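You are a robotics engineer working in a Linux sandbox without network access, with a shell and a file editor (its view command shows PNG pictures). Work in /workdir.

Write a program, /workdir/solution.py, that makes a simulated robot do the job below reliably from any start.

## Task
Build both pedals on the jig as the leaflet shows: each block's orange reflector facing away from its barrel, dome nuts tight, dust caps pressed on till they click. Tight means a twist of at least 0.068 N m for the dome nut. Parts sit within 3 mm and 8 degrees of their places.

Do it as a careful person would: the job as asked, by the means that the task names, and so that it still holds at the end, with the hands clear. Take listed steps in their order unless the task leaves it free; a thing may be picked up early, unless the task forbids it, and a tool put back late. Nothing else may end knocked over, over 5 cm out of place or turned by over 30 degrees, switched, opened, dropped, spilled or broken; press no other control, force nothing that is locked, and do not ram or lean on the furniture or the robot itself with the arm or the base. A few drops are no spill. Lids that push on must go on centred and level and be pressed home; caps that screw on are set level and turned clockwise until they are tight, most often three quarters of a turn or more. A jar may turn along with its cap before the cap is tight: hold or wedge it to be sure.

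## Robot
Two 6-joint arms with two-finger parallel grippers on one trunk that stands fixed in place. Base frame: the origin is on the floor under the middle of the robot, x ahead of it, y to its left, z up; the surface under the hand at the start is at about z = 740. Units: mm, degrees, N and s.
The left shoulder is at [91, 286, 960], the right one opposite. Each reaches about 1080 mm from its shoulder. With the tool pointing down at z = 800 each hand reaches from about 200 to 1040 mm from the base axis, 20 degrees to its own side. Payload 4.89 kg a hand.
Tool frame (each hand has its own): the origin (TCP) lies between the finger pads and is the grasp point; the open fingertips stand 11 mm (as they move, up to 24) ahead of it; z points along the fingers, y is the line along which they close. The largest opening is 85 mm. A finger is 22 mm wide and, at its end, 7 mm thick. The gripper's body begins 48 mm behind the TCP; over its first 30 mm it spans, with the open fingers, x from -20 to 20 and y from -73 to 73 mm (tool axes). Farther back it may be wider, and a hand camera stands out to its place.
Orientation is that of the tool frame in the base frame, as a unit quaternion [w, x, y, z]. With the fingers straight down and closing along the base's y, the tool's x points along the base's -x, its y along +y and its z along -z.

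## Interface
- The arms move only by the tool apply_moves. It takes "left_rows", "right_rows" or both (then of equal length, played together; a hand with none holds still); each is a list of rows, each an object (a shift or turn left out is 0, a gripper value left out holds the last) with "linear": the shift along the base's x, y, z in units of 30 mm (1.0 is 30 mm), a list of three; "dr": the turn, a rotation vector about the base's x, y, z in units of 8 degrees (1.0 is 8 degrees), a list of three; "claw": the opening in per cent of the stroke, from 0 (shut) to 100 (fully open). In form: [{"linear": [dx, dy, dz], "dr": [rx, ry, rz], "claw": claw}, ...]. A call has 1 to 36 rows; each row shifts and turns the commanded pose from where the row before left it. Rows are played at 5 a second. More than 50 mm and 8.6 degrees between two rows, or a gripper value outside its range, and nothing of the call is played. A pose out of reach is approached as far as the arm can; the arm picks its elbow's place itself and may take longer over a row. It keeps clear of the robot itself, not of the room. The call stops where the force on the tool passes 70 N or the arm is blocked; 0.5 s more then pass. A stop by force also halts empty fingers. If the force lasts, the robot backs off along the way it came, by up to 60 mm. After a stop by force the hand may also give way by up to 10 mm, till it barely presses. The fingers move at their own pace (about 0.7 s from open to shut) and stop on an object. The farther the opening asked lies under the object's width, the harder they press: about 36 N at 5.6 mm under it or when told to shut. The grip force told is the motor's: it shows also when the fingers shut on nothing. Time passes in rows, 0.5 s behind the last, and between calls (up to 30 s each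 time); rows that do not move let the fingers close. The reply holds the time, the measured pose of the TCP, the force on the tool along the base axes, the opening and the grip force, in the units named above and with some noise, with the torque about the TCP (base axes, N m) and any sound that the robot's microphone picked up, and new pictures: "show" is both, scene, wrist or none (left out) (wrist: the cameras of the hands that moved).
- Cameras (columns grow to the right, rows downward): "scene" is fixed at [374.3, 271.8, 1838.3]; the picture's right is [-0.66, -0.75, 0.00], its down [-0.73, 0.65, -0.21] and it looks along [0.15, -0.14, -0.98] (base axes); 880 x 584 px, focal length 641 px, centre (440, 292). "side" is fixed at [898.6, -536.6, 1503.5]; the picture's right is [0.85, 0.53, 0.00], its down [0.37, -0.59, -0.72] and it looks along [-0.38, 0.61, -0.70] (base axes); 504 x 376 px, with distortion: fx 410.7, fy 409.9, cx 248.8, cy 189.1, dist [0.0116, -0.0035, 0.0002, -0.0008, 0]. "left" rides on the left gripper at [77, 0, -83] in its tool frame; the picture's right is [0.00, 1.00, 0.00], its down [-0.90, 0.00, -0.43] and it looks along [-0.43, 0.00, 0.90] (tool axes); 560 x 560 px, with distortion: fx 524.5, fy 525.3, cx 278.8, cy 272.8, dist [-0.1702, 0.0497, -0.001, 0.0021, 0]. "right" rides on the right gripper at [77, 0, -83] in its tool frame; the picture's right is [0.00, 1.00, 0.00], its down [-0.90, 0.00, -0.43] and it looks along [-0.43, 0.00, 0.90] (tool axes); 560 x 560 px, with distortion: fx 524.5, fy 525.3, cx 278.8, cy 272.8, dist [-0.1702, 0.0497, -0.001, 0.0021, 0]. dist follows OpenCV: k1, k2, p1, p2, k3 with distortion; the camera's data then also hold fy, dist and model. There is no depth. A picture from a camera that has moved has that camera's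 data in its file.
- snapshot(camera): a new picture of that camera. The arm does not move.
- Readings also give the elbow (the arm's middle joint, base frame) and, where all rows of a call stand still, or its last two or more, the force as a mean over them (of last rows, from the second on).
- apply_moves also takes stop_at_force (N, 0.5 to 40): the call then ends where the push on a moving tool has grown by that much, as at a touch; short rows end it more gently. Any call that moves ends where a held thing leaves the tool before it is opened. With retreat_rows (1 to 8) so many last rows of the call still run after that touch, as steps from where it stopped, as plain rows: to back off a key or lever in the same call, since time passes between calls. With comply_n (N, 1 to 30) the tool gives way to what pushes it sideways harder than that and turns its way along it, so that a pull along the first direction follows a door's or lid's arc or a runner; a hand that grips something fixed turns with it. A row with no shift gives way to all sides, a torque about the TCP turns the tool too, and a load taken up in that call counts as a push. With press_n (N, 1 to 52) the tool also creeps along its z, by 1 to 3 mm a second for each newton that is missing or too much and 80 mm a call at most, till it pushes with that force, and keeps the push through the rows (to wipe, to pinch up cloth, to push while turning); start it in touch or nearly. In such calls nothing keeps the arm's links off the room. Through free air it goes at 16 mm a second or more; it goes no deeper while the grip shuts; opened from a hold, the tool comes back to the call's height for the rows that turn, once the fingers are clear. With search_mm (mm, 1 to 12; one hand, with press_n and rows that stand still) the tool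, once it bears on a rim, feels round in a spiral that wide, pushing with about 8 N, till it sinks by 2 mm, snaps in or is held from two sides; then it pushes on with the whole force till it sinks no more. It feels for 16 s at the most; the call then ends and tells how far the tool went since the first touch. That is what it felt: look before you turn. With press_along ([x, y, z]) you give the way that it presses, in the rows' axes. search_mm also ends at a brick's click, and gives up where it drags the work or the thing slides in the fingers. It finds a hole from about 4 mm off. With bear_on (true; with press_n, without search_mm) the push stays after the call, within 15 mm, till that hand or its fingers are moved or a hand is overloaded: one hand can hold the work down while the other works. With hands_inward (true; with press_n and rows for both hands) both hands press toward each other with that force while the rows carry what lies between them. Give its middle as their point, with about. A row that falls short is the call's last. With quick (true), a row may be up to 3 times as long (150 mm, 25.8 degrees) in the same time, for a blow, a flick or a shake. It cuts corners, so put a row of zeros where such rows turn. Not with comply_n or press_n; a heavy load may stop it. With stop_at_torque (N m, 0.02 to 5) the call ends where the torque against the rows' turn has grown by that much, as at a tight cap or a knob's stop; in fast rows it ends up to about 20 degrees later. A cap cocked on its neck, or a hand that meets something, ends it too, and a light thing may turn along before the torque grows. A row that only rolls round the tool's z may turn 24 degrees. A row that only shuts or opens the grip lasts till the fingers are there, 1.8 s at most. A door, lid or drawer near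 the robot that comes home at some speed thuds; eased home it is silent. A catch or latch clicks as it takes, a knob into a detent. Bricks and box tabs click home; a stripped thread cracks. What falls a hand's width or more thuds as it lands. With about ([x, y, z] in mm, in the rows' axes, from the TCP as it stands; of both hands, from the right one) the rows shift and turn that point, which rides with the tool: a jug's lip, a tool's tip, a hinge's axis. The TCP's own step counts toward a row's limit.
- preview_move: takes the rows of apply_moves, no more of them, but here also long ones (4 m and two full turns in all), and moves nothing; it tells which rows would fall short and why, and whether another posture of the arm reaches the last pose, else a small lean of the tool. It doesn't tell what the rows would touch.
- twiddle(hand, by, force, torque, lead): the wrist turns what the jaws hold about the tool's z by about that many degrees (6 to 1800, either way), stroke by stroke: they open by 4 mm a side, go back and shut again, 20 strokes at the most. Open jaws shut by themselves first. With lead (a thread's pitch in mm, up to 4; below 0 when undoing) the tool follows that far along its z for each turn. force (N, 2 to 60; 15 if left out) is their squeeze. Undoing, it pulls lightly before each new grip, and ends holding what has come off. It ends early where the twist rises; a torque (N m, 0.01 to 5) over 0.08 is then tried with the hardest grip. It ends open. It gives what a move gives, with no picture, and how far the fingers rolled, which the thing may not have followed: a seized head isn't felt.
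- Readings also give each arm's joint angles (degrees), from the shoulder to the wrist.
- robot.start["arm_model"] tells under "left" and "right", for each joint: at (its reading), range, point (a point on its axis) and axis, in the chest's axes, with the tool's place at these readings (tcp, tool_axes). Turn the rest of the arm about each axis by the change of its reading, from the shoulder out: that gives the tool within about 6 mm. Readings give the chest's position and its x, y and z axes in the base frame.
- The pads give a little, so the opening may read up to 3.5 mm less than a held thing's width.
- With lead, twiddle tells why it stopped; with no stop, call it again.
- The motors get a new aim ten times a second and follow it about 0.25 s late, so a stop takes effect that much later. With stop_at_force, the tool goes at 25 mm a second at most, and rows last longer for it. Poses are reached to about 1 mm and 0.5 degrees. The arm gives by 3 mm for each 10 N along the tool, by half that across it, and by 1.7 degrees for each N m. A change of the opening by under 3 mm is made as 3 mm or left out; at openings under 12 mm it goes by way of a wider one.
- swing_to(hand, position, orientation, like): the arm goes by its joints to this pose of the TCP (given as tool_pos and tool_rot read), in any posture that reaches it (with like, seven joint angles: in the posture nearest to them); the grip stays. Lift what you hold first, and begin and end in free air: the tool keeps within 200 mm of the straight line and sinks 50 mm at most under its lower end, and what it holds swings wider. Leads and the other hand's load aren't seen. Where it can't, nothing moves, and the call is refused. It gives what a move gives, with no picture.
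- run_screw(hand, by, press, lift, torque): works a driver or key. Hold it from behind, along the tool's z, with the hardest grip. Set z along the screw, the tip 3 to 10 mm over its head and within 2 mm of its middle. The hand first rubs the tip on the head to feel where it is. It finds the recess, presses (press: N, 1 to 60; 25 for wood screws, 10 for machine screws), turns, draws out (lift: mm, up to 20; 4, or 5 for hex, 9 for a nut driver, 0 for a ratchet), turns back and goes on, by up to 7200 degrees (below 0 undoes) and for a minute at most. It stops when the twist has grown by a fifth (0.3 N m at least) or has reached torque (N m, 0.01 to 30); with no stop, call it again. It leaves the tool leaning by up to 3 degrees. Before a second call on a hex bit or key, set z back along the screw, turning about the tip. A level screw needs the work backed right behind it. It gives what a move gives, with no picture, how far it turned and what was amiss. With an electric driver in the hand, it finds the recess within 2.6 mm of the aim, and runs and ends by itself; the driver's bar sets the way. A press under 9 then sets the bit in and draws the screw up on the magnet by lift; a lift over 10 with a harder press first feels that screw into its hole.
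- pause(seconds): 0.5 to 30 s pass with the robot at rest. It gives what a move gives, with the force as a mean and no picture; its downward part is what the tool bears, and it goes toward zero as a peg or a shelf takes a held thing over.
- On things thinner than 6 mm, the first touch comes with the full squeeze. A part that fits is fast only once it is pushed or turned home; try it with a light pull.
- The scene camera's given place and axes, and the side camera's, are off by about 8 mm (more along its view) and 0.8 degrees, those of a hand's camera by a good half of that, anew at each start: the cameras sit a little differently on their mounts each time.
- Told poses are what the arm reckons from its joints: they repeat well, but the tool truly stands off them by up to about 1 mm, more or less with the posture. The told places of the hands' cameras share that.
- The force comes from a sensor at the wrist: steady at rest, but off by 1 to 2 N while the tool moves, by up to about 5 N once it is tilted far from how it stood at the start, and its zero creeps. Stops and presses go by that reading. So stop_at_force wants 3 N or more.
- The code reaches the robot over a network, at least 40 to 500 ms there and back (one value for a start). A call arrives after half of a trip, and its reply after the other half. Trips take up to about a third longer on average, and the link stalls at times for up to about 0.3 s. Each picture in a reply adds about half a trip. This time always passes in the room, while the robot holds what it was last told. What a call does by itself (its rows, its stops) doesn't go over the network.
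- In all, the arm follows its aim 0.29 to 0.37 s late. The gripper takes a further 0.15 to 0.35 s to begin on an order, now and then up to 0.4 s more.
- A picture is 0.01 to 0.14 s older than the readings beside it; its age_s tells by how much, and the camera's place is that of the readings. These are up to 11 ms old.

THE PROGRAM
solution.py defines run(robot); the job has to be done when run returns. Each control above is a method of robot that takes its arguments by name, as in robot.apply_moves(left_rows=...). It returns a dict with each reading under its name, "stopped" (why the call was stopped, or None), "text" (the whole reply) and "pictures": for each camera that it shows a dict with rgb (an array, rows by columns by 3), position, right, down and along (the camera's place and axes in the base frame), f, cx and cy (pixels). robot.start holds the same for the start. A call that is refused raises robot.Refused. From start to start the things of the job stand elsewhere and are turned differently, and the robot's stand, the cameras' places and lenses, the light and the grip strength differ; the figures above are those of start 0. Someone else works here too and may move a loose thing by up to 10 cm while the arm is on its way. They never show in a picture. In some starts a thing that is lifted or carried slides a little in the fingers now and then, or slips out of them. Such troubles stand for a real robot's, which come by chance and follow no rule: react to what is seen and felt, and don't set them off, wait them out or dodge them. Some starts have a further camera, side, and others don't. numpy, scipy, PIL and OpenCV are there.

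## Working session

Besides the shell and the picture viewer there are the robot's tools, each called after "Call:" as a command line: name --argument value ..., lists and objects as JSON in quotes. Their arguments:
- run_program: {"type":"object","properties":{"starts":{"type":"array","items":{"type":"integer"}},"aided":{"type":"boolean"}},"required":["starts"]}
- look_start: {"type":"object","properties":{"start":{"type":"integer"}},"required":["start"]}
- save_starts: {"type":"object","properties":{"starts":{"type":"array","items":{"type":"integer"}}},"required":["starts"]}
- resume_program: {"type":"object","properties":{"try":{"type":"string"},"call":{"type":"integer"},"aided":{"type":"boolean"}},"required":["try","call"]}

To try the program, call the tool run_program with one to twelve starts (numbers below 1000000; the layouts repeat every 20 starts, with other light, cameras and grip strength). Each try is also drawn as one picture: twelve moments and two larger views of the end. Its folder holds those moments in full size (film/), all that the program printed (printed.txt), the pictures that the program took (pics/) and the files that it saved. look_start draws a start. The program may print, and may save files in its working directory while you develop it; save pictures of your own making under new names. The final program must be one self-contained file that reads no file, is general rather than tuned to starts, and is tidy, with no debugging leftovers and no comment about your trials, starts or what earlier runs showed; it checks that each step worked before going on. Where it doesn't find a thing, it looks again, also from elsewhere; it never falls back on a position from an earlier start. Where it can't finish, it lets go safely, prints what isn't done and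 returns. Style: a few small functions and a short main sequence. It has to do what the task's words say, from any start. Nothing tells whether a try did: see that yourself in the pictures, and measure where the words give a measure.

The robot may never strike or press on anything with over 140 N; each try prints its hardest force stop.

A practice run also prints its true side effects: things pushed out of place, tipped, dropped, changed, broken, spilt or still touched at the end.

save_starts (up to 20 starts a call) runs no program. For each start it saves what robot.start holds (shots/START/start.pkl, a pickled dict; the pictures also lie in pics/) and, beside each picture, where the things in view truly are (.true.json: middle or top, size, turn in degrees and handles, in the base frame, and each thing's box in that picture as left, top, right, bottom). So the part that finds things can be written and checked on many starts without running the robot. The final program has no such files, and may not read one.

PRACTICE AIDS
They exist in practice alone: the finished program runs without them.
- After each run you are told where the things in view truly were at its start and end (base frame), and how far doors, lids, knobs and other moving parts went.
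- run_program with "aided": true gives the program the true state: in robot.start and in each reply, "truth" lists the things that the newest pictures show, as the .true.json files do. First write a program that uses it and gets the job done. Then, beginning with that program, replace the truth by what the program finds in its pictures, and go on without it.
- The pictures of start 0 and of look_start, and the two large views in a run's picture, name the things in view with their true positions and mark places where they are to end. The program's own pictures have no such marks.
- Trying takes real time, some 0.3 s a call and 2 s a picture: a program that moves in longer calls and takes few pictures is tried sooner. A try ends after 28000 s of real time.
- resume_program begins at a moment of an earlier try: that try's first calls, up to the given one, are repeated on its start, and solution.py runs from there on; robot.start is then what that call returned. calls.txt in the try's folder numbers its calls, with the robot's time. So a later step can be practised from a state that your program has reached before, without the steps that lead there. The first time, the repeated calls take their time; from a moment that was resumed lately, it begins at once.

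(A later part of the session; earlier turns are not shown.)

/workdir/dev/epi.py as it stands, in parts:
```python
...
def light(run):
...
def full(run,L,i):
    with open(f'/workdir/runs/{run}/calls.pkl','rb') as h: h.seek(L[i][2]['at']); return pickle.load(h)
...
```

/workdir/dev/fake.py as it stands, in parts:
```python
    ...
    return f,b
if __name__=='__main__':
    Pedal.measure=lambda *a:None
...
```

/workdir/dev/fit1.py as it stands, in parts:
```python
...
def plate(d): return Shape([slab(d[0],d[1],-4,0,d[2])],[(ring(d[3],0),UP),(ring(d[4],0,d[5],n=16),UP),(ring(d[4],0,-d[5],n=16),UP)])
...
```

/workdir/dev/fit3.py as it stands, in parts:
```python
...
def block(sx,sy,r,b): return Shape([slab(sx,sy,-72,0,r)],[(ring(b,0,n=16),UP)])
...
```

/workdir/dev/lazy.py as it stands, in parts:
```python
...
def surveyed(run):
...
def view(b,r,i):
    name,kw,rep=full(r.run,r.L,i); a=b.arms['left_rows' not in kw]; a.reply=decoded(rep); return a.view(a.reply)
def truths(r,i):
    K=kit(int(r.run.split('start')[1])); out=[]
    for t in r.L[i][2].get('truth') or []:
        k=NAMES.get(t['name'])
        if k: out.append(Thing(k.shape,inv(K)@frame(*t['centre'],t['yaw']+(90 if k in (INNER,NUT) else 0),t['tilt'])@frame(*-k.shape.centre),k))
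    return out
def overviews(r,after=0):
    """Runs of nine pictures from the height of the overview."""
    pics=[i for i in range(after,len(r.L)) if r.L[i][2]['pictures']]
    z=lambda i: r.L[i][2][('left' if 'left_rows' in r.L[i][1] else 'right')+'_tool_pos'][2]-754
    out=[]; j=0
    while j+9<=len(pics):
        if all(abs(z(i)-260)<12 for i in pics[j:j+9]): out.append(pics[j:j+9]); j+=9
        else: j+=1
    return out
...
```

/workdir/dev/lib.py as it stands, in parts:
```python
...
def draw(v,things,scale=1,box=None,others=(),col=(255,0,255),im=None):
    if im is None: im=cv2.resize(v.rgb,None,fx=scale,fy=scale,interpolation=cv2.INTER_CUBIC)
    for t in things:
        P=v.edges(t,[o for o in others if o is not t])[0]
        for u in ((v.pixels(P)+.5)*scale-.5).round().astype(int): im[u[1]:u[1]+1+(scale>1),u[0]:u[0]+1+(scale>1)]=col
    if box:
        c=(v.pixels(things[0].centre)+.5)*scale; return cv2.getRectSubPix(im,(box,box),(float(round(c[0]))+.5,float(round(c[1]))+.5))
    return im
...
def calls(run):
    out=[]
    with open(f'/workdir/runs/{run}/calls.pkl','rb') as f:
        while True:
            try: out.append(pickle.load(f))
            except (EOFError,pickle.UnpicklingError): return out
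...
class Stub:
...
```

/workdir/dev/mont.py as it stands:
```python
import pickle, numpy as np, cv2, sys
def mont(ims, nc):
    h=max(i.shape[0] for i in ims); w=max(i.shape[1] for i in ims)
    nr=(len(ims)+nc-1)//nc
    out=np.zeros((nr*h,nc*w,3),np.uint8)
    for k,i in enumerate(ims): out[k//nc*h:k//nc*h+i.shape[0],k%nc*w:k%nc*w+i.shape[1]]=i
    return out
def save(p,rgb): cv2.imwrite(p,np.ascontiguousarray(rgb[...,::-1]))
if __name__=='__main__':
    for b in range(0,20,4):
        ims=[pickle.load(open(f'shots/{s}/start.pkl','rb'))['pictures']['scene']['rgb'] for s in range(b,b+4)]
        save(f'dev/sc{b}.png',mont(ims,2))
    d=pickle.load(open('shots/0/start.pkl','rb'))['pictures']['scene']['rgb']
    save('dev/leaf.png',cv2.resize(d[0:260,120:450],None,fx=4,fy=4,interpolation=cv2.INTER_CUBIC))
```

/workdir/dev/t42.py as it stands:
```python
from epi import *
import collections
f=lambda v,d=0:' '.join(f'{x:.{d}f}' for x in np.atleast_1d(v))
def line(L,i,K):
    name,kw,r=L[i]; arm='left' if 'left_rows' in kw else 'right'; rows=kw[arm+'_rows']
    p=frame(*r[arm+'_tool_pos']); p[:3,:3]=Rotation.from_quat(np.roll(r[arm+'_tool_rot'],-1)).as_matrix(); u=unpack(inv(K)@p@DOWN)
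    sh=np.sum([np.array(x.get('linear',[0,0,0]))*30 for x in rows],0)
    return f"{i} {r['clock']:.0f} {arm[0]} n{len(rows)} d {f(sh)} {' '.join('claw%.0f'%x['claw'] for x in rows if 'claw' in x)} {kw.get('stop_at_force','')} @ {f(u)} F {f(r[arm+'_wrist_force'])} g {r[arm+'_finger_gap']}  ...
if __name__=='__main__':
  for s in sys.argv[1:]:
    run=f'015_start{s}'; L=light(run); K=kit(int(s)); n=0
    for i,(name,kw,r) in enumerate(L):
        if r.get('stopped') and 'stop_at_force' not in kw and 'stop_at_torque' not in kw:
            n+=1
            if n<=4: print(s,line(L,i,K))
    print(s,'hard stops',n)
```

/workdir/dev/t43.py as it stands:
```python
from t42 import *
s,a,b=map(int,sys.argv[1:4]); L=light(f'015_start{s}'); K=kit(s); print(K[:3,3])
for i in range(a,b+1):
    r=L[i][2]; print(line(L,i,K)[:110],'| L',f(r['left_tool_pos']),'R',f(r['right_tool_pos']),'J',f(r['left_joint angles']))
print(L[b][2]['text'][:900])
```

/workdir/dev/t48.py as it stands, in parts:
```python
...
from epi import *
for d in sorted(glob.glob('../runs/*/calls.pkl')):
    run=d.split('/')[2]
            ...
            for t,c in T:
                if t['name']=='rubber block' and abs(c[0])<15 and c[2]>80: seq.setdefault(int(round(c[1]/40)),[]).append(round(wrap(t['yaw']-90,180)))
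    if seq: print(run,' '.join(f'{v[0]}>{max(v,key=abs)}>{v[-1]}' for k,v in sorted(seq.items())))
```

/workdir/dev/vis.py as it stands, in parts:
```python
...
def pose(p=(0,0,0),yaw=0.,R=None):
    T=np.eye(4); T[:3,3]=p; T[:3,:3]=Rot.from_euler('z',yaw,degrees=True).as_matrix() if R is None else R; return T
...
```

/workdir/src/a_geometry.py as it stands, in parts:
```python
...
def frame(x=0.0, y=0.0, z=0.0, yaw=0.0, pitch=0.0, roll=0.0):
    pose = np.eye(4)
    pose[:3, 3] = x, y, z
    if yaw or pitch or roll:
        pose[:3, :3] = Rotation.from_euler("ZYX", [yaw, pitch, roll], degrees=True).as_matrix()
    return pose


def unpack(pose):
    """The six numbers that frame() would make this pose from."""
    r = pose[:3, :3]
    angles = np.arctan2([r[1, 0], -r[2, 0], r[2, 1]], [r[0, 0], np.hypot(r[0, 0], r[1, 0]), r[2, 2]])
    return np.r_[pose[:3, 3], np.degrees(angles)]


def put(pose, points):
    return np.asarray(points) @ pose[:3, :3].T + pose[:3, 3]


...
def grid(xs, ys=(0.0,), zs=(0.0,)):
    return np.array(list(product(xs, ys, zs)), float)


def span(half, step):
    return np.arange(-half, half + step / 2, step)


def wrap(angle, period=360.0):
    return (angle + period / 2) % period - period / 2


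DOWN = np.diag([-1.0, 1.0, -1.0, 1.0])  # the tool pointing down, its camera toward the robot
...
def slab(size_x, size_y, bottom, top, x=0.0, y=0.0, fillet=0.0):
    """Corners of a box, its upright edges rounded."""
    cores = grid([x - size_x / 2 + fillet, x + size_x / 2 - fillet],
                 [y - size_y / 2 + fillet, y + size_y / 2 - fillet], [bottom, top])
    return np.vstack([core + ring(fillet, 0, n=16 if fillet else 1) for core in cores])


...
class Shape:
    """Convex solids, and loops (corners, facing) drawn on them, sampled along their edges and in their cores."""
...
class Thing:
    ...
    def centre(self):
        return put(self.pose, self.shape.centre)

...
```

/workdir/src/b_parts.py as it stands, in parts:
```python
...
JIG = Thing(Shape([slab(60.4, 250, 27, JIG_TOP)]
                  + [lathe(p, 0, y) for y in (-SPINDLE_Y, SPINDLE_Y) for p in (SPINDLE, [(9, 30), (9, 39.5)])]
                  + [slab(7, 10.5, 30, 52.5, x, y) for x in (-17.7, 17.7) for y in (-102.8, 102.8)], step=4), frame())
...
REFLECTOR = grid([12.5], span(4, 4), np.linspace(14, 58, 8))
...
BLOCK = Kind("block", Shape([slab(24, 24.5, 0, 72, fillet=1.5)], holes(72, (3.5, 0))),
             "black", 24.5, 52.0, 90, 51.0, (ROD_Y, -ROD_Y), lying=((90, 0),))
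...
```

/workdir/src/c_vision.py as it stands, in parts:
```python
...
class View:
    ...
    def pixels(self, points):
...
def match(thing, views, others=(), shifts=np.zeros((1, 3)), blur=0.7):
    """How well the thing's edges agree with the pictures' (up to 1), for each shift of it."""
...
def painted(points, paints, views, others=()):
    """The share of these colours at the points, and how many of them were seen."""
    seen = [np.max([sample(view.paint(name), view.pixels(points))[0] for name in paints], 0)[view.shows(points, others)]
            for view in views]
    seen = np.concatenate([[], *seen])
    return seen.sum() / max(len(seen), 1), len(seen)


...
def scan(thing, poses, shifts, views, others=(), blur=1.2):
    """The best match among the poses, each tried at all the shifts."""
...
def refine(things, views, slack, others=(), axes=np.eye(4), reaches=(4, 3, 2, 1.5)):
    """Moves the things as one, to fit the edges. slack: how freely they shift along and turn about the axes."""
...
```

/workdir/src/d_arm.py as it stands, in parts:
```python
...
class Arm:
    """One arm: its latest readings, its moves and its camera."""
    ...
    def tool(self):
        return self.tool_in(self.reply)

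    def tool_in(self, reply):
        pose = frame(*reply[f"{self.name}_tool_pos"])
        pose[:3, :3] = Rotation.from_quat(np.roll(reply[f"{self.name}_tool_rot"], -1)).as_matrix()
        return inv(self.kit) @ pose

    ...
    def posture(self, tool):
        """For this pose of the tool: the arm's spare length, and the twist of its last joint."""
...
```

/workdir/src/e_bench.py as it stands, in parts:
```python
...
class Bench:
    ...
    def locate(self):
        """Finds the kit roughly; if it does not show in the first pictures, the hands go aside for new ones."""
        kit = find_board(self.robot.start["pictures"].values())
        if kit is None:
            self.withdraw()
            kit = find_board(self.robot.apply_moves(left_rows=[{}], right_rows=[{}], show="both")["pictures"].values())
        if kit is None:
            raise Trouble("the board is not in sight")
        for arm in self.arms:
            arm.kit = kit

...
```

View /workdir/runs/016_start102/film.png

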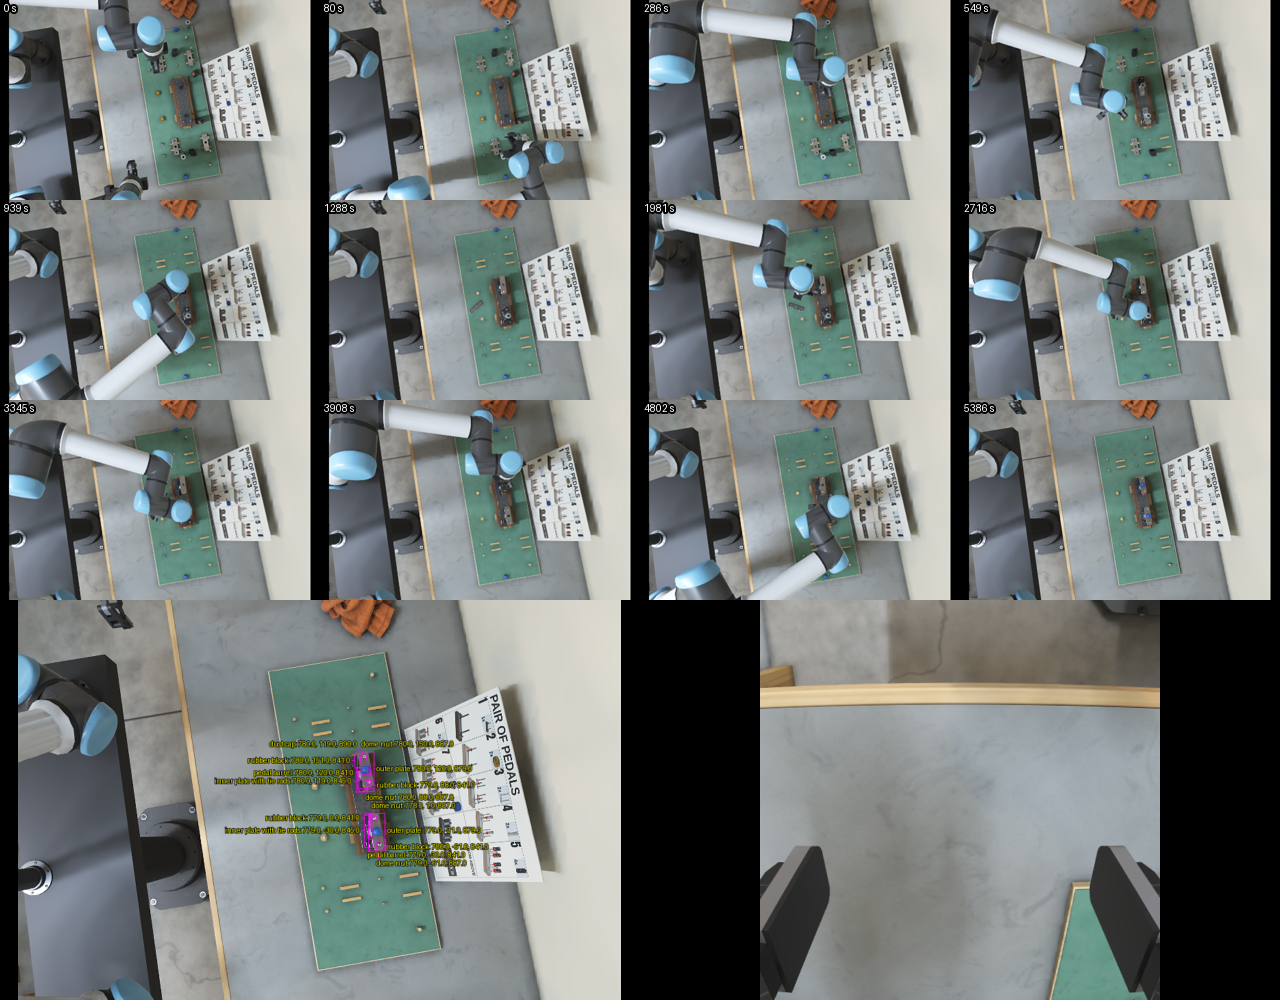

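```bash
cd /workdir/dev && cat > t47.py <<'E'
from epi import *
for run in sys.argv[1:]:
    L=light(run); print(run); i=0
    while i<len(L):
        n,kw,r=L[i]
        if 'stop_at_torque' in kw and r['stopped']:
            a='left' if 'left_rows' in kw else 'right'; j=i+1; seq=[]
            z=max(k for k in range(i) if 'stop_at_force' in L[k][1]); zero=np.mean([L[k][2][a+'_torque'][2] for k in (z+1,z+2,z+3)])
            while L[j][1].get(a+'_rows')==[{'dr':[0,0,-0.5]}]:
                seq.append((np.mean([L[k][2][a+'_torque'][2] for k in (j+1,j+2,j+3)])-zero,L[j+3][2][a+'_finger_gap'])); j+=4
            if L[j][1].get(a+'_rows')==[{}]:
                out=''; g0=None
                for t,g in seq[-12:]: out+=(f' [{g}]' if g!=g0 else '')+f' {t*1000:.0f}'; g0=g
                print(' ',i,a[0],f"z{zero*1000:.0f} F{r[a+'_gripper_force']:.0f}:",out)
            i=j
        i+=1
E
python t47.py 016_start101 016_start102 016_start106 016_start109 016_start110 016_start117 016_start119
```

```text
016_start101
  575 l z20 F37:  [10.1] -7 50 33 63 90 100 113 [10.3] 90 93 57 80 117
  675 l z10 F37:  [10.1] 10 47 63 63 70 83 [10.3] 87 97 127
  921 r z13 F37:  [10.1] 3 43 87 73 100 73 [10.3] 77 103 110 110 137
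  1027 r z23 F37:  [10.1] 60 53 43 73 90 [10.3] 73 97 53 100 [10.8] 100 93 [11.3] 63
016_start102
  1422 l z3 F30:  [10.0] 77 [10.4] 80 90 83 100 107 [10.7] 87 83 [11.1] 97 87 63 [11.5] 83
  1530 l z0 F30:  [10.0] 87 [10.4] 87 103 70 110 97 [10.7] 97 100 [11.1] 90 100 93 [11.5] 60
  1977 r z-7 F30:  [10.0] 27 30 3 60 70 83 97 100 80 87 [10.4] 103 120
  2199 r z-23 F30:  [10.0] 67 67 [10.4] 63 73 93 103 [10.7] 100 73 [11.1] 87 77 70 [11.5] 60
016_start106
  500 l z17 F34:  [9.9] 17 43 143
  649 l z7 F35:  [9.9] 27 47 63 67 97 [10.4] 90 90 123
  743 r z-50 F35:  [9.9] 27 80 117
  897 r z-27 F34:  [9.9] -7 63 67 80 [10.4] 63 60 90 113 87 [10.9] 107 100 [11.2] 100
016_start109
  595 l z0 F37:  [9.9] -7 33 40 87 [10.3] 80 73 87 97 120
  693 l z3 F37:  [9.9] 43 [10.3] 87 83 63 83 100 [10.6] 103 93 [11.0] 67 63 73 [11.8] 63
  815 l z17 F37:  [9.9] -10 43 [10.3] 80 73 90 80 40 [10.6] 77 [11.0] 100 53 80 [11.8] 57
  930 r z-33 F36:  [9.9] 40 43 [10.3] 73 77 77 93 103 [10.6] 70 87 [11.0] 67 77 [11.8] 57
016_start110
  483 l z10 F30:  [9.9] -20 23 [10.4] 57 103 110 90 [10.9] 103 93 [11.2] 97
  581 l z17 F30:  [9.9] -37 27 40 57 [10.4] 57 63 67 50 [10.9] 83 83 67 [11.2] 73
  691 l z-7 F30:  [9.9] 40 50 40 80 [10.4] 60 83 73 93 60 [10.9] 77 113 [11.2] 70
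  813 l z-20 F29:  [9.9] 20 60 63 60 87 [10.4] 67 93 103 107 [10.9] 93 107 [11.2] 103
016_start117
  473 l z-10 F36:  [9.9] 20 77 110 107 [10.2] 123
  555 l z10 F36:  [9.9] -17 33 60 77 [10.2] 73 110 73 97 107 [10.9] 110 83 [11.2] 80
  665 l z10 F36:  [9.9] 7 20 70 63 [10.2] 90 83 87 80 127
  759 r z13 F35:  [9.9] 23 50 60 67 77 90 [10.2] 103 120
016_start119
  748 l z-7 F34:  [10.1] 50 73 [10.5] 80 70 90 107 100 [10.7] 97 83 [11.1] 83 97 [11.5] 97
  874 l z17 F34:  [10.1] 70 [10.5] 87 77 103 100 97 [10.7] 103 107 [11.1] 87 47 93 [11.5] 87
  986 l z30 F34:  [10.1] 40 63 47 83 [10.5] 80 107 93 113 93 [10.7] 90 110 [11.1] 127
  1209 l z20 F34:  [10.1] 53 77 [10.5] 80 103 93 110 [10.7] 97 110 [11.1] 97 100 90 [11.5] 80
```

```bash
cd /workdir && sq(){ sed 's/  */ /g; s/outer plate/OP/; s/\. / /g; s/\.\]/]/g; s/stopped in row.*left the tool.*/SLIP/' | cut -c1-70; }; n=$(grep -n "block has turned" runs/016_start102/log.txt | head -1 | cut -d: -f1); sed -n "$((n-8)),$((n+50))p" runs/016_start102/log.txt | sq; echo ...; tail -12 runs/016_start102/log.txt | sq
```

```text
 recheck OP 0.89 [-0.2 -0 0.1]
 on OP (0, 0) 0.3 [0.2 0.2]
 seated OP right 1222.6 0.87 [ -0.4 -75.3 5.4]
 reflector 0.0
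 reflector -0.3
 reflector 5.2
 recheck OP 0.91 [-0.2 -0.2 0.5]
 seen OP [-144 0] 0.84 [-144 0 2] 0
Trying again: a block has turned on its rod.
 clock 1308.4
 seen block [ -4 -45] 0.71 [ -4 -45 87] 0
 recheck block 0.63 [-0 0.2 -0.1]
 recheck block 0.68 [ 0.4 -0 -0.3]
 on block (0, 0) 0.1 [0.1 0.2]
 seated block right 1449.9 0.36 [ -0 -74.9 6 ]
 aside OP [-144 0 -0 31 0 0]
 recheck OP 0.97 [-0.3 -0.2 0 ]
 seen OP [-146 1] 0.84 [-146 1 1] 0
 aside OP [-146 1 -1 0 -0 -0]
 recheck OP 0.84 [-0 0.2 0.1]
 seen OP [-145 -0] 0.84 [-145 -0 2] 0
 aside OP [-145 -0 -0 151 -0 0]
 recheck OP 0.82 [-0.2 0.5 0.1]
 seen OP [-144 -0] 0.84 [-144 -0 2] 0
 aside OP [-144 -0 -0 150 -0 0]
 recheck OP 0.85 [0.1 0.4 0.1]
 seen OP [-144 -0] 0.84 [-144 -0 2] 0
 aside OP [-144 -0 -0 150 -0 0]
 recheck OP 0.83 [-0.2 0.4 0.1]
 seen OP [-145 0] 0.84 [-145 0 2] 0
 aside OP [-145 0 -0 150 -0 0]
 recheck OP 0.86 [-0.4 0.3 0.1]
Trying again: the OP cannot be stood up.
 clock 1750.4
 seen OP [-144 -1] 0.83 [-144 -1 2] 0
 aside OP [-144 -1 -0 150 -0 0]
 recheck OP 0.84 [-0.1 0.2 0.1]
 seen OP [-144 -1] 0.83 [-144 -1 2] 0
 aside OP [-144 -1 -0 151 -0 0]
 recheck OP 0.83 [-0.3 0.3 0.1]
 seen OP [-144 -0] 0.84 [-144 -0 2] 0
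 aside OP [-144 -0 -0 150 -0 0]
 recheck OP 0.82 [-0 0.5 0 ]
 seen OP [-144 -0] 0.84 [-144 -0 2] 0
 aside OP [-144 -0 -0 151 -0 0]
 recheck OP 0.83 [-0.2 0.4 -0 ]
 seen OP [-144 -0] 0.84 [-144 -0 2] 0
 aside OP [-144 -0 -0 151 -0 0]
 recheck OP 0.86 [0 0.6 0.1]
 seen OP [-145 -0] 0.84 [-145 -0 2] 0
 aside OP [-145 -0 -0 150 -0 0]
 recheck OP 0.83 [-0.1 0.5 0.1]
Trying again: the OP cannot be stood up.
 clock 2067.5
 seen OP [-144 -1] 0.83 [-144 -1 2] 0
 aside OP [-144 -1 -0 151 -0 0]
 recheck OP 0.84 [-0.1 0.4 0.1]
 seen OP [-144 0] 0.83 [-144 0 2] 0
 aside OP [-144 0 -0 151 -0 0]
...
 tight 0.117 10.4 -0.5
 tight 0.05 11.5 0.2
 recheck dust cap 0.85 [-1.1 0.3 -0.1]
 on dust cap (0, 0) -0.5 [0.2 0.2]
 seated dust cap left 5219.4 0.75 [-1.4 75.6 -5.2]
 recheck dust cap 0.88 [-0.8 0.1 -0.1]
 on dust cap (0, 0) -1.0 [-0.2 -0.7]
 seated dust cap right 5279.1 0.84 [ -1.8 -74.9 -6.8]
 reflector -0.5
 reflector -0.1
 reflector 1.7
 reflector 0.3
```

```bash
cd /workdir && sq(){ sed 's/  */ /g; s/outer plate/OP/; s/\. / /g; s/\.\]/]/g; s/stopped in row.*left the tool.*/SLIP/' | cut -c1-70; }; for s in 102 116; do echo == $s; grep -E "Trying|aside|seated (outer|block)" runs/016_start$s/log.txt | sq | uniq -c -w 16 | head -50; done; grep -l "crack" runs/*/calls.txt runs/*/printed.txt 2>/dev/null | head -3
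```

```text
== 102
      1  seated block left 473.4 0.52 [-0.2 75.1 -1.8]
      1  aside block [ 71 -111 0 -145 0 0]
      1  seated block left 584.8 0.51 [ 0.2 75 -1.9]
      1  seated block right 653.4 0.56 [ -0.3 -75.1 3.1]
      1  seated block left 726.8 0.55 [ -0.2 -74.5 3.4]
      1 Trying again: SLIP
      1  aside OP [ 22 224 -0 126 -0 -0]
      1  aside OP [-144 -0 -0 150 -0 0]
      1 Trying again: the OP is not in the fingers.
      1  aside OP [-110 -30 -0 152 -0 0]
      1  aside OP [-145 0 -1 30 0 0]
      1  aside OP [-146 1 -1 -0 -0 -0]
      1  aside OP [-145 -0 -0 150 -0 0]
      1  seated OP left 1177.3 0.83 [ 0 75.1 -3.3]
      1  seated OP right 1222.6 0.87 [ -0.4 -75.3 5.4]
      1 Trying again: a block has turned on its rod.
      1  seated block right 1449.9 0.36 [ -0 -74.9 6 ]
      1  aside OP [-144 0 -0 31 0 0]
      1  aside OP [-146 1 -1 0 -0 -0]
      1  aside OP [-145 -0 -0 151 -0 0]
      2  aside OP [-144 -0 -0 150 -0 0]
      1  aside OP [-145 0 -0 150 -0 0]
      1 Trying again: the OP cannot be stood up.
      5  aside OP [-144 -1 -0 150 -0 0]
      1  aside OP [-145 -0 -0 150 -0 0]
      1 Trying again: the OP cannot be stood up.
      2  aside OP [-144 -1 -0 151 -0 0]
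      1  aside OP [-145 -0 -0 150 -0 0]
      1 Trying again: SLIP
      1  seated OP right 2290.8 0.86 [ -0.4 -75 5.7]
      1 Trying again: a block has turned on its rod.
      1  seated block right 2490.3 0.6 [ -0.1 -74.9 3.9]
      1  aside OP [-145 -0 -0 30 -0 0]
      1 Trying again: SLIP
      1  aside OP [-107 30 -0 39 0 0]
      5  aside OP [-145 0 -1 150 -0 0]
      1 Trying again: the OP cannot be stood up.
      2  aside OP [-145 -0 -0 150 -0 0]
      1  aside OP [-144 -0 -0 150 -0 0]
      2  aside OP [-145 -0 -0 150 -0 0]
      1  aside OP [-144 0 -0 151 -0 0]
      1 Trying again: the OP cannot be stood up.
      4  aside OP [-145 -0 -0 150 -0 0]
      1  aside OP [-144 -0 -0 150 -0 0]
      1 Trying again: SLIP
      1  seated OP right 3548.9 0.85 [ -0.3 -75.2 3.8]
== 116
      4  seated block left 430.6 0.52 [-0.2 75.1 -1.4]
      1  seated OP left 627.8 0.78 [-0.3 75.3 -1.8]
      1 Trying again: the right hand has fallen short.
      2  aside OP [-145 0 -0 0 -0 -0]
      1  aside OP [-146 0 -1 -1 0 -0]
      1  aside OP [-145 -0 -0 30 0 0]
      2  aside OP [-144 1 -1 1 -0 -0]
      1 Trying again: the OP cannot be stood up.
      2  aside OP [-145 0 -1 -0 -0 -0]
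      2  aside OP [-144 0 -1 -0 0 -0]
      2  aside OP [-145 0 -1 0 0 -0]
      1 Trying again: the OP cannot be stood up.
      1  aside OP [-144 0 -1 -0 -0 -0]
      1  aside OP [-145 -1 -0 30 0 0]
      1  aside OP [-144 0 -1 -1 -0 -0]
      3  aside OP [-145 0 -0 30 -0 0]
      1 Trying again: the OP cannot be stood up.
      2  aside OP [-145 2 -1 0 0 -0]
      2  aside OP [-144 1 -1 -1 -0 -0]
      2  aside OP [-145 1 -1 -0 0 -0]
      1 Trying again: the OP cannot be stood up.
      1  aside OP [-144 1 -1 -0 -0 -0]
      5  aside OP [-145 -1 -0 29 -0 0]
      1 Trying again: the OP cannot be stood up.
      1  aside OP [-144 0 -1 -0 -0 -0]
      5  aside OP [-145 -0 -0 30 0 0]
      1 Trying again: the OP cannot be stood up.
      2  aside OP [-144 1 -1 0 -0 -0]
      4  aside OP [-145 0 -0 -0 -0 -0]
      1 Trying again: the OP cannot be stood up.
      1  aside OP [-146 1 -1 -0 0 -0]
      3  aside OP [-145 0 -1 30 0 0]
      1  aside OP [-144 0 -0 -0 -0 -0]
      1  aside OP [-146 -0 -0 29 0 0]
      1 Trying again: the OP cannot be stood up.
      1  aside OP [-144 0 -1 0 -0 -0]
      1  aside OP [-145 -0 -1 30 0 0]
      3  aside OP [-144 -0 -1 0 0 -0]
      1  aside OP [-145 -1 -1 30 0 0]
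      1 Trying again: the OP cannot be stood up.
      2  aside OP [-145 1 -1 -0 -0 -0]
      1  aside OP [-144 1 -1 -0 -0 -0]
      3  aside OP [-145 0 -1 30 0 0]
      1 Trying again: the OP cannot be stood up.
      1  aside OP [-144 -0 -1 -0 -0 -0]
      2  aside OP [-145 -0 -0 30 0 0]
      2  aside OP [-144 -1 -1 29 0 0]
      1  aside OP [-145 -0 -0 30 0 0]
      1 Trying again: the OP cannot be stood up.
      1  aside OP [-144 1 -1 -1 -0 -0]
```

```bash
cd /workdir/dev && sed -i "s/L=light(f'015_start{s}')/L=light(f'016_start{s}')/" t43.py && python - <<'E'
from t42 import *
L=light('016_start102'); K=kit(102)
for i in range(len(L)-42,len(L)-8):
    if L[i][1].get('left_rows',L[i][1].get('right_rows'))!=[{}]: print(line(L,i,K)[:120])
import collections
print(collections.Counter(re.sub(r'[\d.]+','',c[2]['text'].partition('heard:')[2].partition('\n')[0]) for s in (101,102,106,109,119) for c in light(f'016_start{s}')[1:]))
E
```

```text
2324 5277 r n1 d 0 0 0 claw100  @ -2 -74 200 53 1 1 F 0 1 -2 g 84.7 
2325 5278 r n1 d -15 -20 14   @ -18 -95 213 53 -0 -0 F -0 0 -1 g 84.7 
2327 5284 r n16 d -434 -469 85   @ -452 -563 298 0 -0 0 F 0 1 -1 g 84.7 
2328 5286 l n1 d 0 0 0 claw45  @ -451 476 301 -0 0 0 F -1 1 -1 g 38.5 
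2329 5290 l n16 d 448 -369 -119   @ -3 106 182 -90 -0 -0 F -1 1 -1 g 38.5 
2330 5294 l n12 d 1 0 -55  5.0 @ -2 106 127 -90 0 0 F -1 1 -0 g 38.5 
2331 5295 l n1 d 0 0 0 claw0  @ -2 106 127 -90 0 0 F -1 1 0 g 25.9 
2332 5297 l n1 d 0 0 0 claw40  @ -2 106 127 -90 0 0 F -1 1 -1 g 34.8 
2333 5298 l n3 d 0 0 59   @ -1 106 186 -90 0 0 F -1 1 -2 g 34.8 
2334 5300 l n1 d 0 0 0 claw45  @ -1 106 186 -90 0 0 F -1 1 -2 g 38.9 
2335 5302 l n4 d -1 -62 -4   @ -3 44 182 -90 -0 0 F -1 1 -0 g 38.9 
2336 5306 l n12 d 0 -0 -55  5.0 @ -2 44 126 -90 -0 -0 F -1 1 -0 g 38.9 
2337 5307 l n1 d 0 0 0 claw0  @ -3 44 126 -90 -0 -0 F -2 1 -0 g 25.5 
2338 5309 l n1 d 0 0 0 claw40  @ -3 44 126 -90 -0 -0 F -1 1 -1 g 34.0 
2339 5311 l n3 d 0 0 60   @ -2 44 186 -90 -0 -0 F -1 1 -1 g 34.0 
2340 5316 l n18 d -449 431 114   @ -452 476 300 0 -0 0 F -1 1 -1 g 34.0 
2341 5318 r n1 d 0 0 0 claw45  @ -451 -564 299 0 0 -0 F 0 1 -1 g 38.9 
2342 5322 r n18 d 449 458 -118   @ -3 -106 180 90 0 0 F -0 0 -1 g 38.9 
2343 5325 r n11 d 1 0 -55  5.0 @ -2 -106 125 90 -0 -0 F 0 1 -1 g 38.9 
2344 5327 r n1 d 0 0 0 claw0  @ -2 -106 125 90 -0 -0 F -1 0 -1 g 26.3 
2345 5329 r n1 d 0 0 0 claw41  @ -2 -106 125 90 -0 -0 F -0 1 -1 g 35.1 
2346 5331 r n3 d 0 0 60   @ -2 -106 185 90 -0 -0 F -0 0 -1 g 35.1 
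2347 5333 r n1 d 0 0 0 claw45  @ -2 -106 185 90 -0 -0 F -0 0 -1 g 38.5 
2348 5334 r n4 d -0 62 -4   @ -2 -43 181 90 -0 0 F -0 0 -0 g 38.5 
2349 5338 r n11 d -1 -0 -55  5.0 @ -3 -44 125 90 -0 -0 F -0 0 -1 g 38.5 
2350 5339 r n1 d 0 0 0 claw0  @ -3 -44 125 90 -0 -0 F 0 1 -0 g 25.5 
2351 5341 r n1 d 0 0 0 claw40  @ -3 -44 125 90 -0 -0 F 0 0 -0 g 34.8 
2352 5342 r n3 d 0 0 60   @ -3 -44 185 90 -0 -0 F -0 0 -1 g 34.8 
2353 5347 r n18 d -448 -521 114   @ -452 -563 298 -0 -0 0 F -0 1 -1 g 34.8 
2354 5349 l n1 d 0 0 0 claw100  @ -452 476 300 0 0 0 F -0 1 -1 g 85.1 
2355 5353 l n15 d 449 -376 -85   @ -3 100 215 -90 -0 -0 F -1 1 -1 g 85.1 
2357 5360 l n24 d 0 -50 -0   @ -2 50 215 89 -0 0 F -1 1 -1 g 85.1 
Counter({'': 7134, ' thud': 12, ' snap': 10})
```

```bash
cd /workdir && for s in 101 102 103 106 108 109 110 111 112 116 117 119; do echo "$s: $(awk '/reflector/{printf "%s ",$2; r=1; next} {if(r) printf "| "; r=0}' runs/016_start$s/log.txt)"; done; cd dev; python - <<'E'
from t42 import *
for s in (112,116):
    L=light(f'016_start{s}'); K=kit(s); n=0
    for i,(_,kw,r) in enumerate(L[1:],1):
        if 'out of reach' in r['text']:
            n+=1
            if n<4: print(s,line(L,i,K)[:80],r['text'].partition('as the arm can:')[2].partition('\n')[0][:130])
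    print(n)
for s in (101,102,103,106,108,109,110,111,117,119): print(s,sum('out of reach' in c[2]['text'] for c in light(f'016_start{s}')[1:]),end='; ')
E
```

```text
101: 0.1 -0.6 -0.3 0.3 | 0.2 -0.1 -1.1 -0.0 | 0.7 -0.7 0.4 -0.2 | 0.6 -0.6 0.8 -0.0 
102: -0.3 -0.6 0.9 -0.7 | 0.0 -0.3 5.2 | -0.1 -0.3 -1.7 3.6 | -0.0 -0.2 -1.5 1.1 | 0.5 -0.4 -1.4 -0.3 | -0.5 -0.1 1.7 0.3 
103: 0.6 -0.3 0.2 0.0 | -0.4 0.0 0.1 -0.1 | -0.2 -0.1 -0.6 0.5 | -0.0 -0.7 0.8 0.9 
106: -0.1 -1.1 1.4 -0.6 | -0.7 -1.2 0.8 -1.0 | -0.2 -0.9 0.9 -0.7 | -0.6 -0.8 0.3 0.8 
108: 0.2 0.1 0.2 -0.0 | -1.1 -0.1 0.3 -0.3 | -0.8 -0.0 1.5 -0.3 | -1.0 -0.2 0.7 0.2 
109: -0.9 -0.9 0.2 -0.7 | -1.3 -0.7 0.1 -0.4 | 1.4 1.1 0.2 0.1 | 0.5 1.2 1.1 0.6 
110: -0.4 1.4 0.1 -0.0 | -0.5 1.0 -0.1 -0.5 | -0.2 0.6 -0.6 0.6 | -0.1 0.7 0.8 0.6 
111: 0.2 -1.1 -0.1 0.6 | 0.2 -0.2 1.7 -1.7 | -0.4 -0.4 0.8 -0.4 | -0.4 0.4 1.5 -0.2 
112: -0.3 -0.7 1.2 -0.9 | -0.7 -0.6 0.2 -0.9 | -0.5 0.2 -0.5 -0.7 | 0.3 -0.1 -0.7 -0.2 
116: 0.0 -1.4 0.6 -0.9 | -0.2 -0.7 0.7 -0.0 | 0.2 -1.0 0.6 -0.0 | -0.4 -0.5 1.1 0.0 
117: -0.5 1.2 0.3 -0.2 | -0.0 1.7 -0.4 -0.6 | 0.1 -0.6 -0.5 0.3 | -0.3 -0.5 0.3 -0.1 
119: 1.2 -0.4 0.0 -0.3 | 1.5 0.1 0.3 -0.0 | 0.6 -0.3 -0.5 -0.2 | 0.2 -0.2 0.8 -0.5 
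112 294 780 r n29 d 79 137 143   @ -37 -140 192 -9 2 -17 F -1 -1 0 g 26.1   row 18 (row 18: joint 3 at its end (1 is at the shoulder); short by 8.0 mm and 8.0 degrees)
1
116 286 653 r n29 d 80 134 143   @ -36 -141 192 -9 2 -17 F -0 -0 -1 g 26.0   row 18 (row 18: joint 3 at its end (1 is at the shoulder); short by 8.0 mm and 8.0 degrees)
1
101 0; 102 0; 103 0; 106 0; 108 0; 109 0; 110 0; 111 0; 117 0; 119 0; 
```

```bash
cd /workdir/dev && cat > t51.py <<'E'
"""Changes of a fitted block's yaw relative to its inner plate."""
from t42 import *
for d in sorted(glob.glob('../runs/*/calls.pkl')):
    run=d.split('/')[2]
    if run[:3] not in ('010','013','015') or run[-2:] in ('85','86','87','90','97','80','82','83','84'): continue
    L=light(run); K=kit(int(run.split('start')[1])); last={}
    for i,(n,kw,r) in enumerate(L):
        T=[(t,put(inv(K),t['centre'])) for t in r.get('truth') or []]
        for t,c in T:
            if t['name']=='rubber block' and abs(c[0])<15 and 85<c[2]<89:
                P=[u['yaw'] for u,e in T if 'inner' in u['name'] and norm(e[:2]-c[:2])<35]
                if not P: continue
                rel=wrap(t['yaw']-P[0],180); key=int(round(c[1]/40))
                if key in last and abs(rel-last[key][0])>=4:
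                    above=[u['name'][:5] for u,e in T if abs(e[0])<15 and e[1]*c[1]>0 and 120<e[2]<200]
                    print(run[:3],run[-2:],i,f'y{c[1]:.0f}',f'{last[key][0]:.0f}>{rel:.0f}',above,line(L,i,K).split(' ',2)[2][:60] if n=='apply_moves' else n)
                last[key]=(rel,i)
E
python t51.py | cut -c1-150 | head -50
```

```text
013 62 682 y105 0>8 ['outer', 'dome ', 'dome '] l n6 d 0 0 -9  8 @ -1 43 159 -60 0 0 F 1 1 0 g 9.9 
013 69 400 y106 -4>21 ['outer'] l n8 d 0 0 -7  5.0 @ -1 76 145 -91 0 -0 F -0 -0 1 g 26.0 sto
013 69 467 y105 21>2 [] l n8 d 0 0 -8  5.0 @ -1 106 126 -90 -0 0 F 1 0 1 g 23.9 stop
013 69 575 y107 1>-5 ['outer', 'dome ', 'dome '] l n7 d 0 0 -10  8 @ -1 43 159 -60 -0 -0 F -0 1 -1 g 10.1 
013 69 575 y44 -1>-5 ['outer', 'dome ', 'dome '] l n7 d 0 0 -10  8 @ -1 43 159 -60 -0 -0 F -0 1 -1 g 10.1 
013 71 483 y-44 -2>3 [] r n14 d 0 0 -69  8 @ 1 -107 132 93 -0 -0 F -0 1 -0 g 23.9 
013 77 543 y-44 0>18 ['rubbe'] l n13 d 0 0 -18  8 @ -1 -106 201 -90 0 0 F -1 -0 1 g 23.9 
013 77 578 y-44 18>0 [] r n9 d 0 0 -9  5.0 @ -3 -44 126 91 0 0 F -1 -0 4 g 23.9 
015 88 412 y-106 -1>-6 ['outer', 'dome '] r n7 d 0 0 -10  8 @ 0 -107 159 61 -0 0 F -1 -0 -1 g 10.1 
015 92 382 y-44 1>-4 ['outer', 'dome '] l n7 d 0 0 -10  8 @ 1 -46 158 -61 0 -0 F -1 1 -2 g 10.0 
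```

```bash
cd /workdir/dev && cat > t52.py <<'E'
from lazy import *
b,r=surveyed('015_start88'); pics=[i for i in range(len(r.L)) if r.L[i][2]['pictures']][-4:]; ims=[]
print([t for t in r.L[pics[0]][2]['truth'] if 'block' in t['name']][0])
for i in pics:
    v=view(b,r,i); T=[t for t in truths(r,i) if t.kind is BLOCK]; t=max(T,key=lambda t:put(inv(t.pose),v.eye)[0]/norm(t.centre-v.eye))
    print(put(inv(t.pose),v.eye).round(),unpack(t.pose).round(1))
    ims.append(draw(v,[t],scale=3,box=420,col=(255,0,255)))
    P=put(t.pose,grid([12.5],span(14,.25),np.arange(72,0,-.25))).reshape(113,-1,3).transpose(1,0,2)
    ims.append(cv2.copyMakeBorder(cv2.remap(v.rgb,v.pixels(P).astype(np.float32),None,cv2.INTER_CUBIC),0,420-P.shape[0],0,420-113,0)[:,:130])
cv2.imwrite('a.png',np.vstack([np.hstack(ims[:4]),np.hstack(ims[4:])])[...,::-1])
E
python t52.py
```

```text
{'name': 'rubber block', 'centre': [781.0, 149.0, 841.0], 'size': [24.0, 25.0, 72.0], 'yaw': 88.0, 'tilt': 0, 'foot_top_z': [805.0, 877.0]}
[213.  17. 236.] [  2.6 -44.4  51.   86.   -0.    0. ]
[ 62.   1. 236.] [ -0.4  42.6  51.  -91.   -0.    0. ]
[ 79.  -5. 254.] [ -1.4 -44.4  51.   91.   -0.    0. ]
[229.  -2. 254.] [ -0.4  42.6  51.  -91.   -0.    0. ]
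```

View /workdir/dev/a.png

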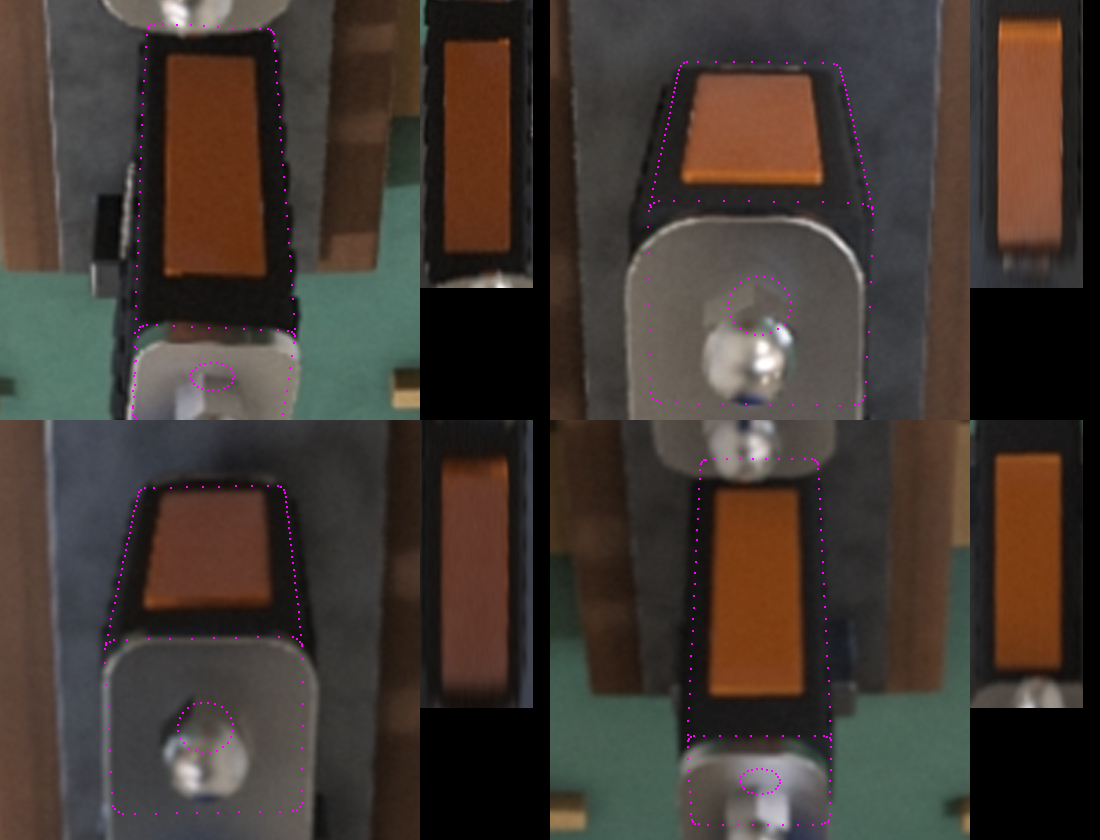

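```bash
cd /workdir/dev && cat > t53.py <<'E'
from lazy import *
def measure(block,view,others,R):
    poses=[block.pose@frame(yaw=y) for y in span(60,3)]
    t=scan(Thing(R,block.pose),poses,grid(span(1,1),span(1,1)),[view],others)
    t,=refine([t],[view],(1.5,1.5,1.5,0,0,30),others,reaches=(3,2,1.5,1.5,1.5))
    return t,match(t,[view],others)[0],painted(put(t.pose,REFLECTOR),('orange',),[view],others)[0]
if __name__=='__main__':
  out=[]
  for run in sys.argv[1:]:
    try: b,r=surveyed(run)
    except Exception as e: print(run,repr(e)[:80]); continue
    b.first_views=[]
    for i in [i for i in range(len(r.L)) if r.L[i][2]['pictures']]:
        T=truths(r,i); B=[t for t in T if t.kind is BLOCK and abs(t.centre[0])<8 and 85<t.centre[2]<89]
        if not B or r.L[i][2][('left' if 'left_rows' in r.L[i][1] else 'right')+'_finger_gap']<80: continue
        v=view(b,r,i)
        for t in B:
            y=t.centre[1]; sp=75*np.sign(y); out_=90*np.sign(y-sp); true=wrap(unpack(t.pose)[3]-out_,180)
            nom=Thing(BLOCK.shape,frame(*t.centre[:2]+np.random.randn(2)*.4,51,out_)); e=put(inv(nom.pose),v.eye)
            if e[0]<40 or abs(e[1])>1.5*e[0] or norm(e[:2])>260: continue
            others=[u for u in T if u is not t]+[JIG]
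            res=[measure(nom,v,others,R) for R in (Shape([slab(1,16,10,62,12.5)],step=1.5),Shape([slab(.01,16,10,62,13)],step=1.5))]
            out.append((run,i,true,*e,*[wrap(unpack(m.pose)[3]-out_)-true for m,_,_ in res],res[0][1],res[0][2],*(put(inv(nom.pose),res[0][0].centre))))
  pickle.dump(out,open(f'cache/refl_{sys.argv[1]}.pkl','wb'))
E
(python t53.py 015_start88 015_start81 013_start69 013_start62 > /tmp/a.txt 2>&1) & (python t53.py 015_start92 013_start77 013_start71 013_start68 > /tmp/b.txt 2>&1); wait; cat /tmp/a.txt /tmp/b.txt | tail; cat > t54.py <<'E'
from lib import *
O=sum((pickle.load(open(f,'rb')) for f in glob.glob('cache/refl_*.pkl')),[]); A=np.array([o[2:] for o in O]); print(len(A))
az=abs(np.degrees(np.arctan2(A[:,2],A[:,1])))
for d0,d1 in ((40,100),(100,170),(170,260)):
  for a0,a1 in ((0,15),(15,40),(40,60)):
    m=(A[:,1]>=d0)&(A[:,1]<d1)&(az>=a0)&(az<a1)&(A[:,6]>.5)
    if m.sum(): print(d0,a0,m.sum(),'err',A[m,4:6].mean(0),A[m,4:6].std(0),abs(A[m,4:6]).max(0),'match',A[m,6].min().round(2),'paint',A[m,7].min().round(2),'at',np.median(A[m,8:],0))
print((A[:,6]<=.5).sum(),'poor'); print(A[abs(A[:,0])>12][:,[0,1,2,4,5,6,7]])
E
python t54.py
```

```text
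690
40 0 158 err [-0.26  0.22] [0.88 1.48] [7.08 6.4 ] match 0.79 paint 0.12 at [12.77 -0.11 36.4 ]
40 15 42 err [-0.02 -0.32] [0.83 2.55] [1.98 5.37] match 0.78 paint 0.15 at [13.35 -0.64 36.12]
40 40 43 err [-0.01 -5.08] [ 1.63 11.34] [ 4.86 39.7 ] match 0.74 paint 0.5 at [12.46  0.18 36.12]
100 0 18 err [ 0.18 -0.38] [1.71 1.55] [6.36 6.29] match 0.89 paint 1.0 at [12.94  2.17 36.46]
100 15 17 err [ 0.22 -3.12] [ 3.24 14.24] [ 6.03 57.12] match 0.52 paint 1.0 at [12.81 -0.05 35.94]
100 40 36 err [-0.31 -3.24] [ 3.59 10.24] [11.89 46.15] match 0.61 paint 0.97 at [12.54 -0.35 35.89]
170 0 132 err [0.59 1.13] [5.85 5.73] [49.22 48.97] match 0.64 paint 0.0 at [12.37  0.   36.33]
170 15 36 err [ -5.38 -12.82] [19.22 30.03] [60.53 62.95] match 0.61 paint 0.75 at [11.93  0.88 36.02]
170 40 15 err [-0.28  2.88] [ 1.91 10.85] [ 3.8  40.33] match 0.79 paint 0.87 at [12.16 -0.25 35.52]
193 poor
[[ 20.    72.17  -4.38   0.34   0.19   0.86   1.  ]
 [ 20.    72.06  -4.28  -0.71   0.54   0.84   1.  ]
 [ 20.    48.1   -3.16  -0.39  -0.36   0.79   0.87]
 [ 20.   128.43 -76.48   1.14  -0.53   0.87   1.  ]
 [ 20.    74.89  23.74   0.34   0.64   0.89   1.  ]
 [ 19.    70.55  -5.02  -7.08   0.26   0.81   1.  ]
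 [ 19.   219.61  -4.05  -7.12  -6.23   0.9    1.  ]
 [ 19.    70.79  -4.4   -1.93  -0.34   0.83   1.  ]
 [ 19.   125.75 -75.19   0.67  -0.36   0.86   1.  ]]
```

```bash
cd /workdir/dev && cat > t55.py <<'E'
from t42 import *
run='016_start112'; L=light(run); K=kit(112); A=Arm(Stub(full(run,L,0)[2]),'right'); A.kit=K
A.reply=L[293][2]; p=K@A.tool; print(f(unpack(A.tool@DOWN)),f(A.posture(A.tool)))
for j,r in enumerate(L[294][1]['right_rows'],1):
    p=p.copy(); p[:3,3]+=np.array(r['linear'])*30; p[:3,:3]=Rotation.from_rotvec(np.array(r['dr'])*8,degrees=True).as_matrix()@p[:3,:3]
    if j%3==0 or j>27: print(j,f(unpack(inv(K)@p@DOWN)),f(A.posture(inv(K)@p)))
print(L[294][2]['right_joint angles'],f(A.posture(A.tool_in(L[294][2]))))
E
python t55.py
```

```text
-81 -218 49 90 22 0 116 60
3 -81 -218 166 90 22 0 92 60
6 -74 -206 193 74 21 -6 71 45
9 -63 -187 193 50 17 -14 52 21
12 -52 -169 193 27 11 -20 32 -3
15 -42 -150 193 6 2 -22 13 -26
18 -33 -134 193 -16 3 -14 -7 -45
21 -24 -118 193 -38 7 -8 -6 -63
24 -14 -103 193 -60 13 -3 13 -83
27 -5 -87 193 -82 20 -0 45 -105
28 -2 -82 193 -89 22 0 57 -113
29 -2 -82 192 -89 22 0 57 -113
[28.9, 72.3, 0.0, 1.5, 61.3, 101.8, 38.9] 0 -39
```

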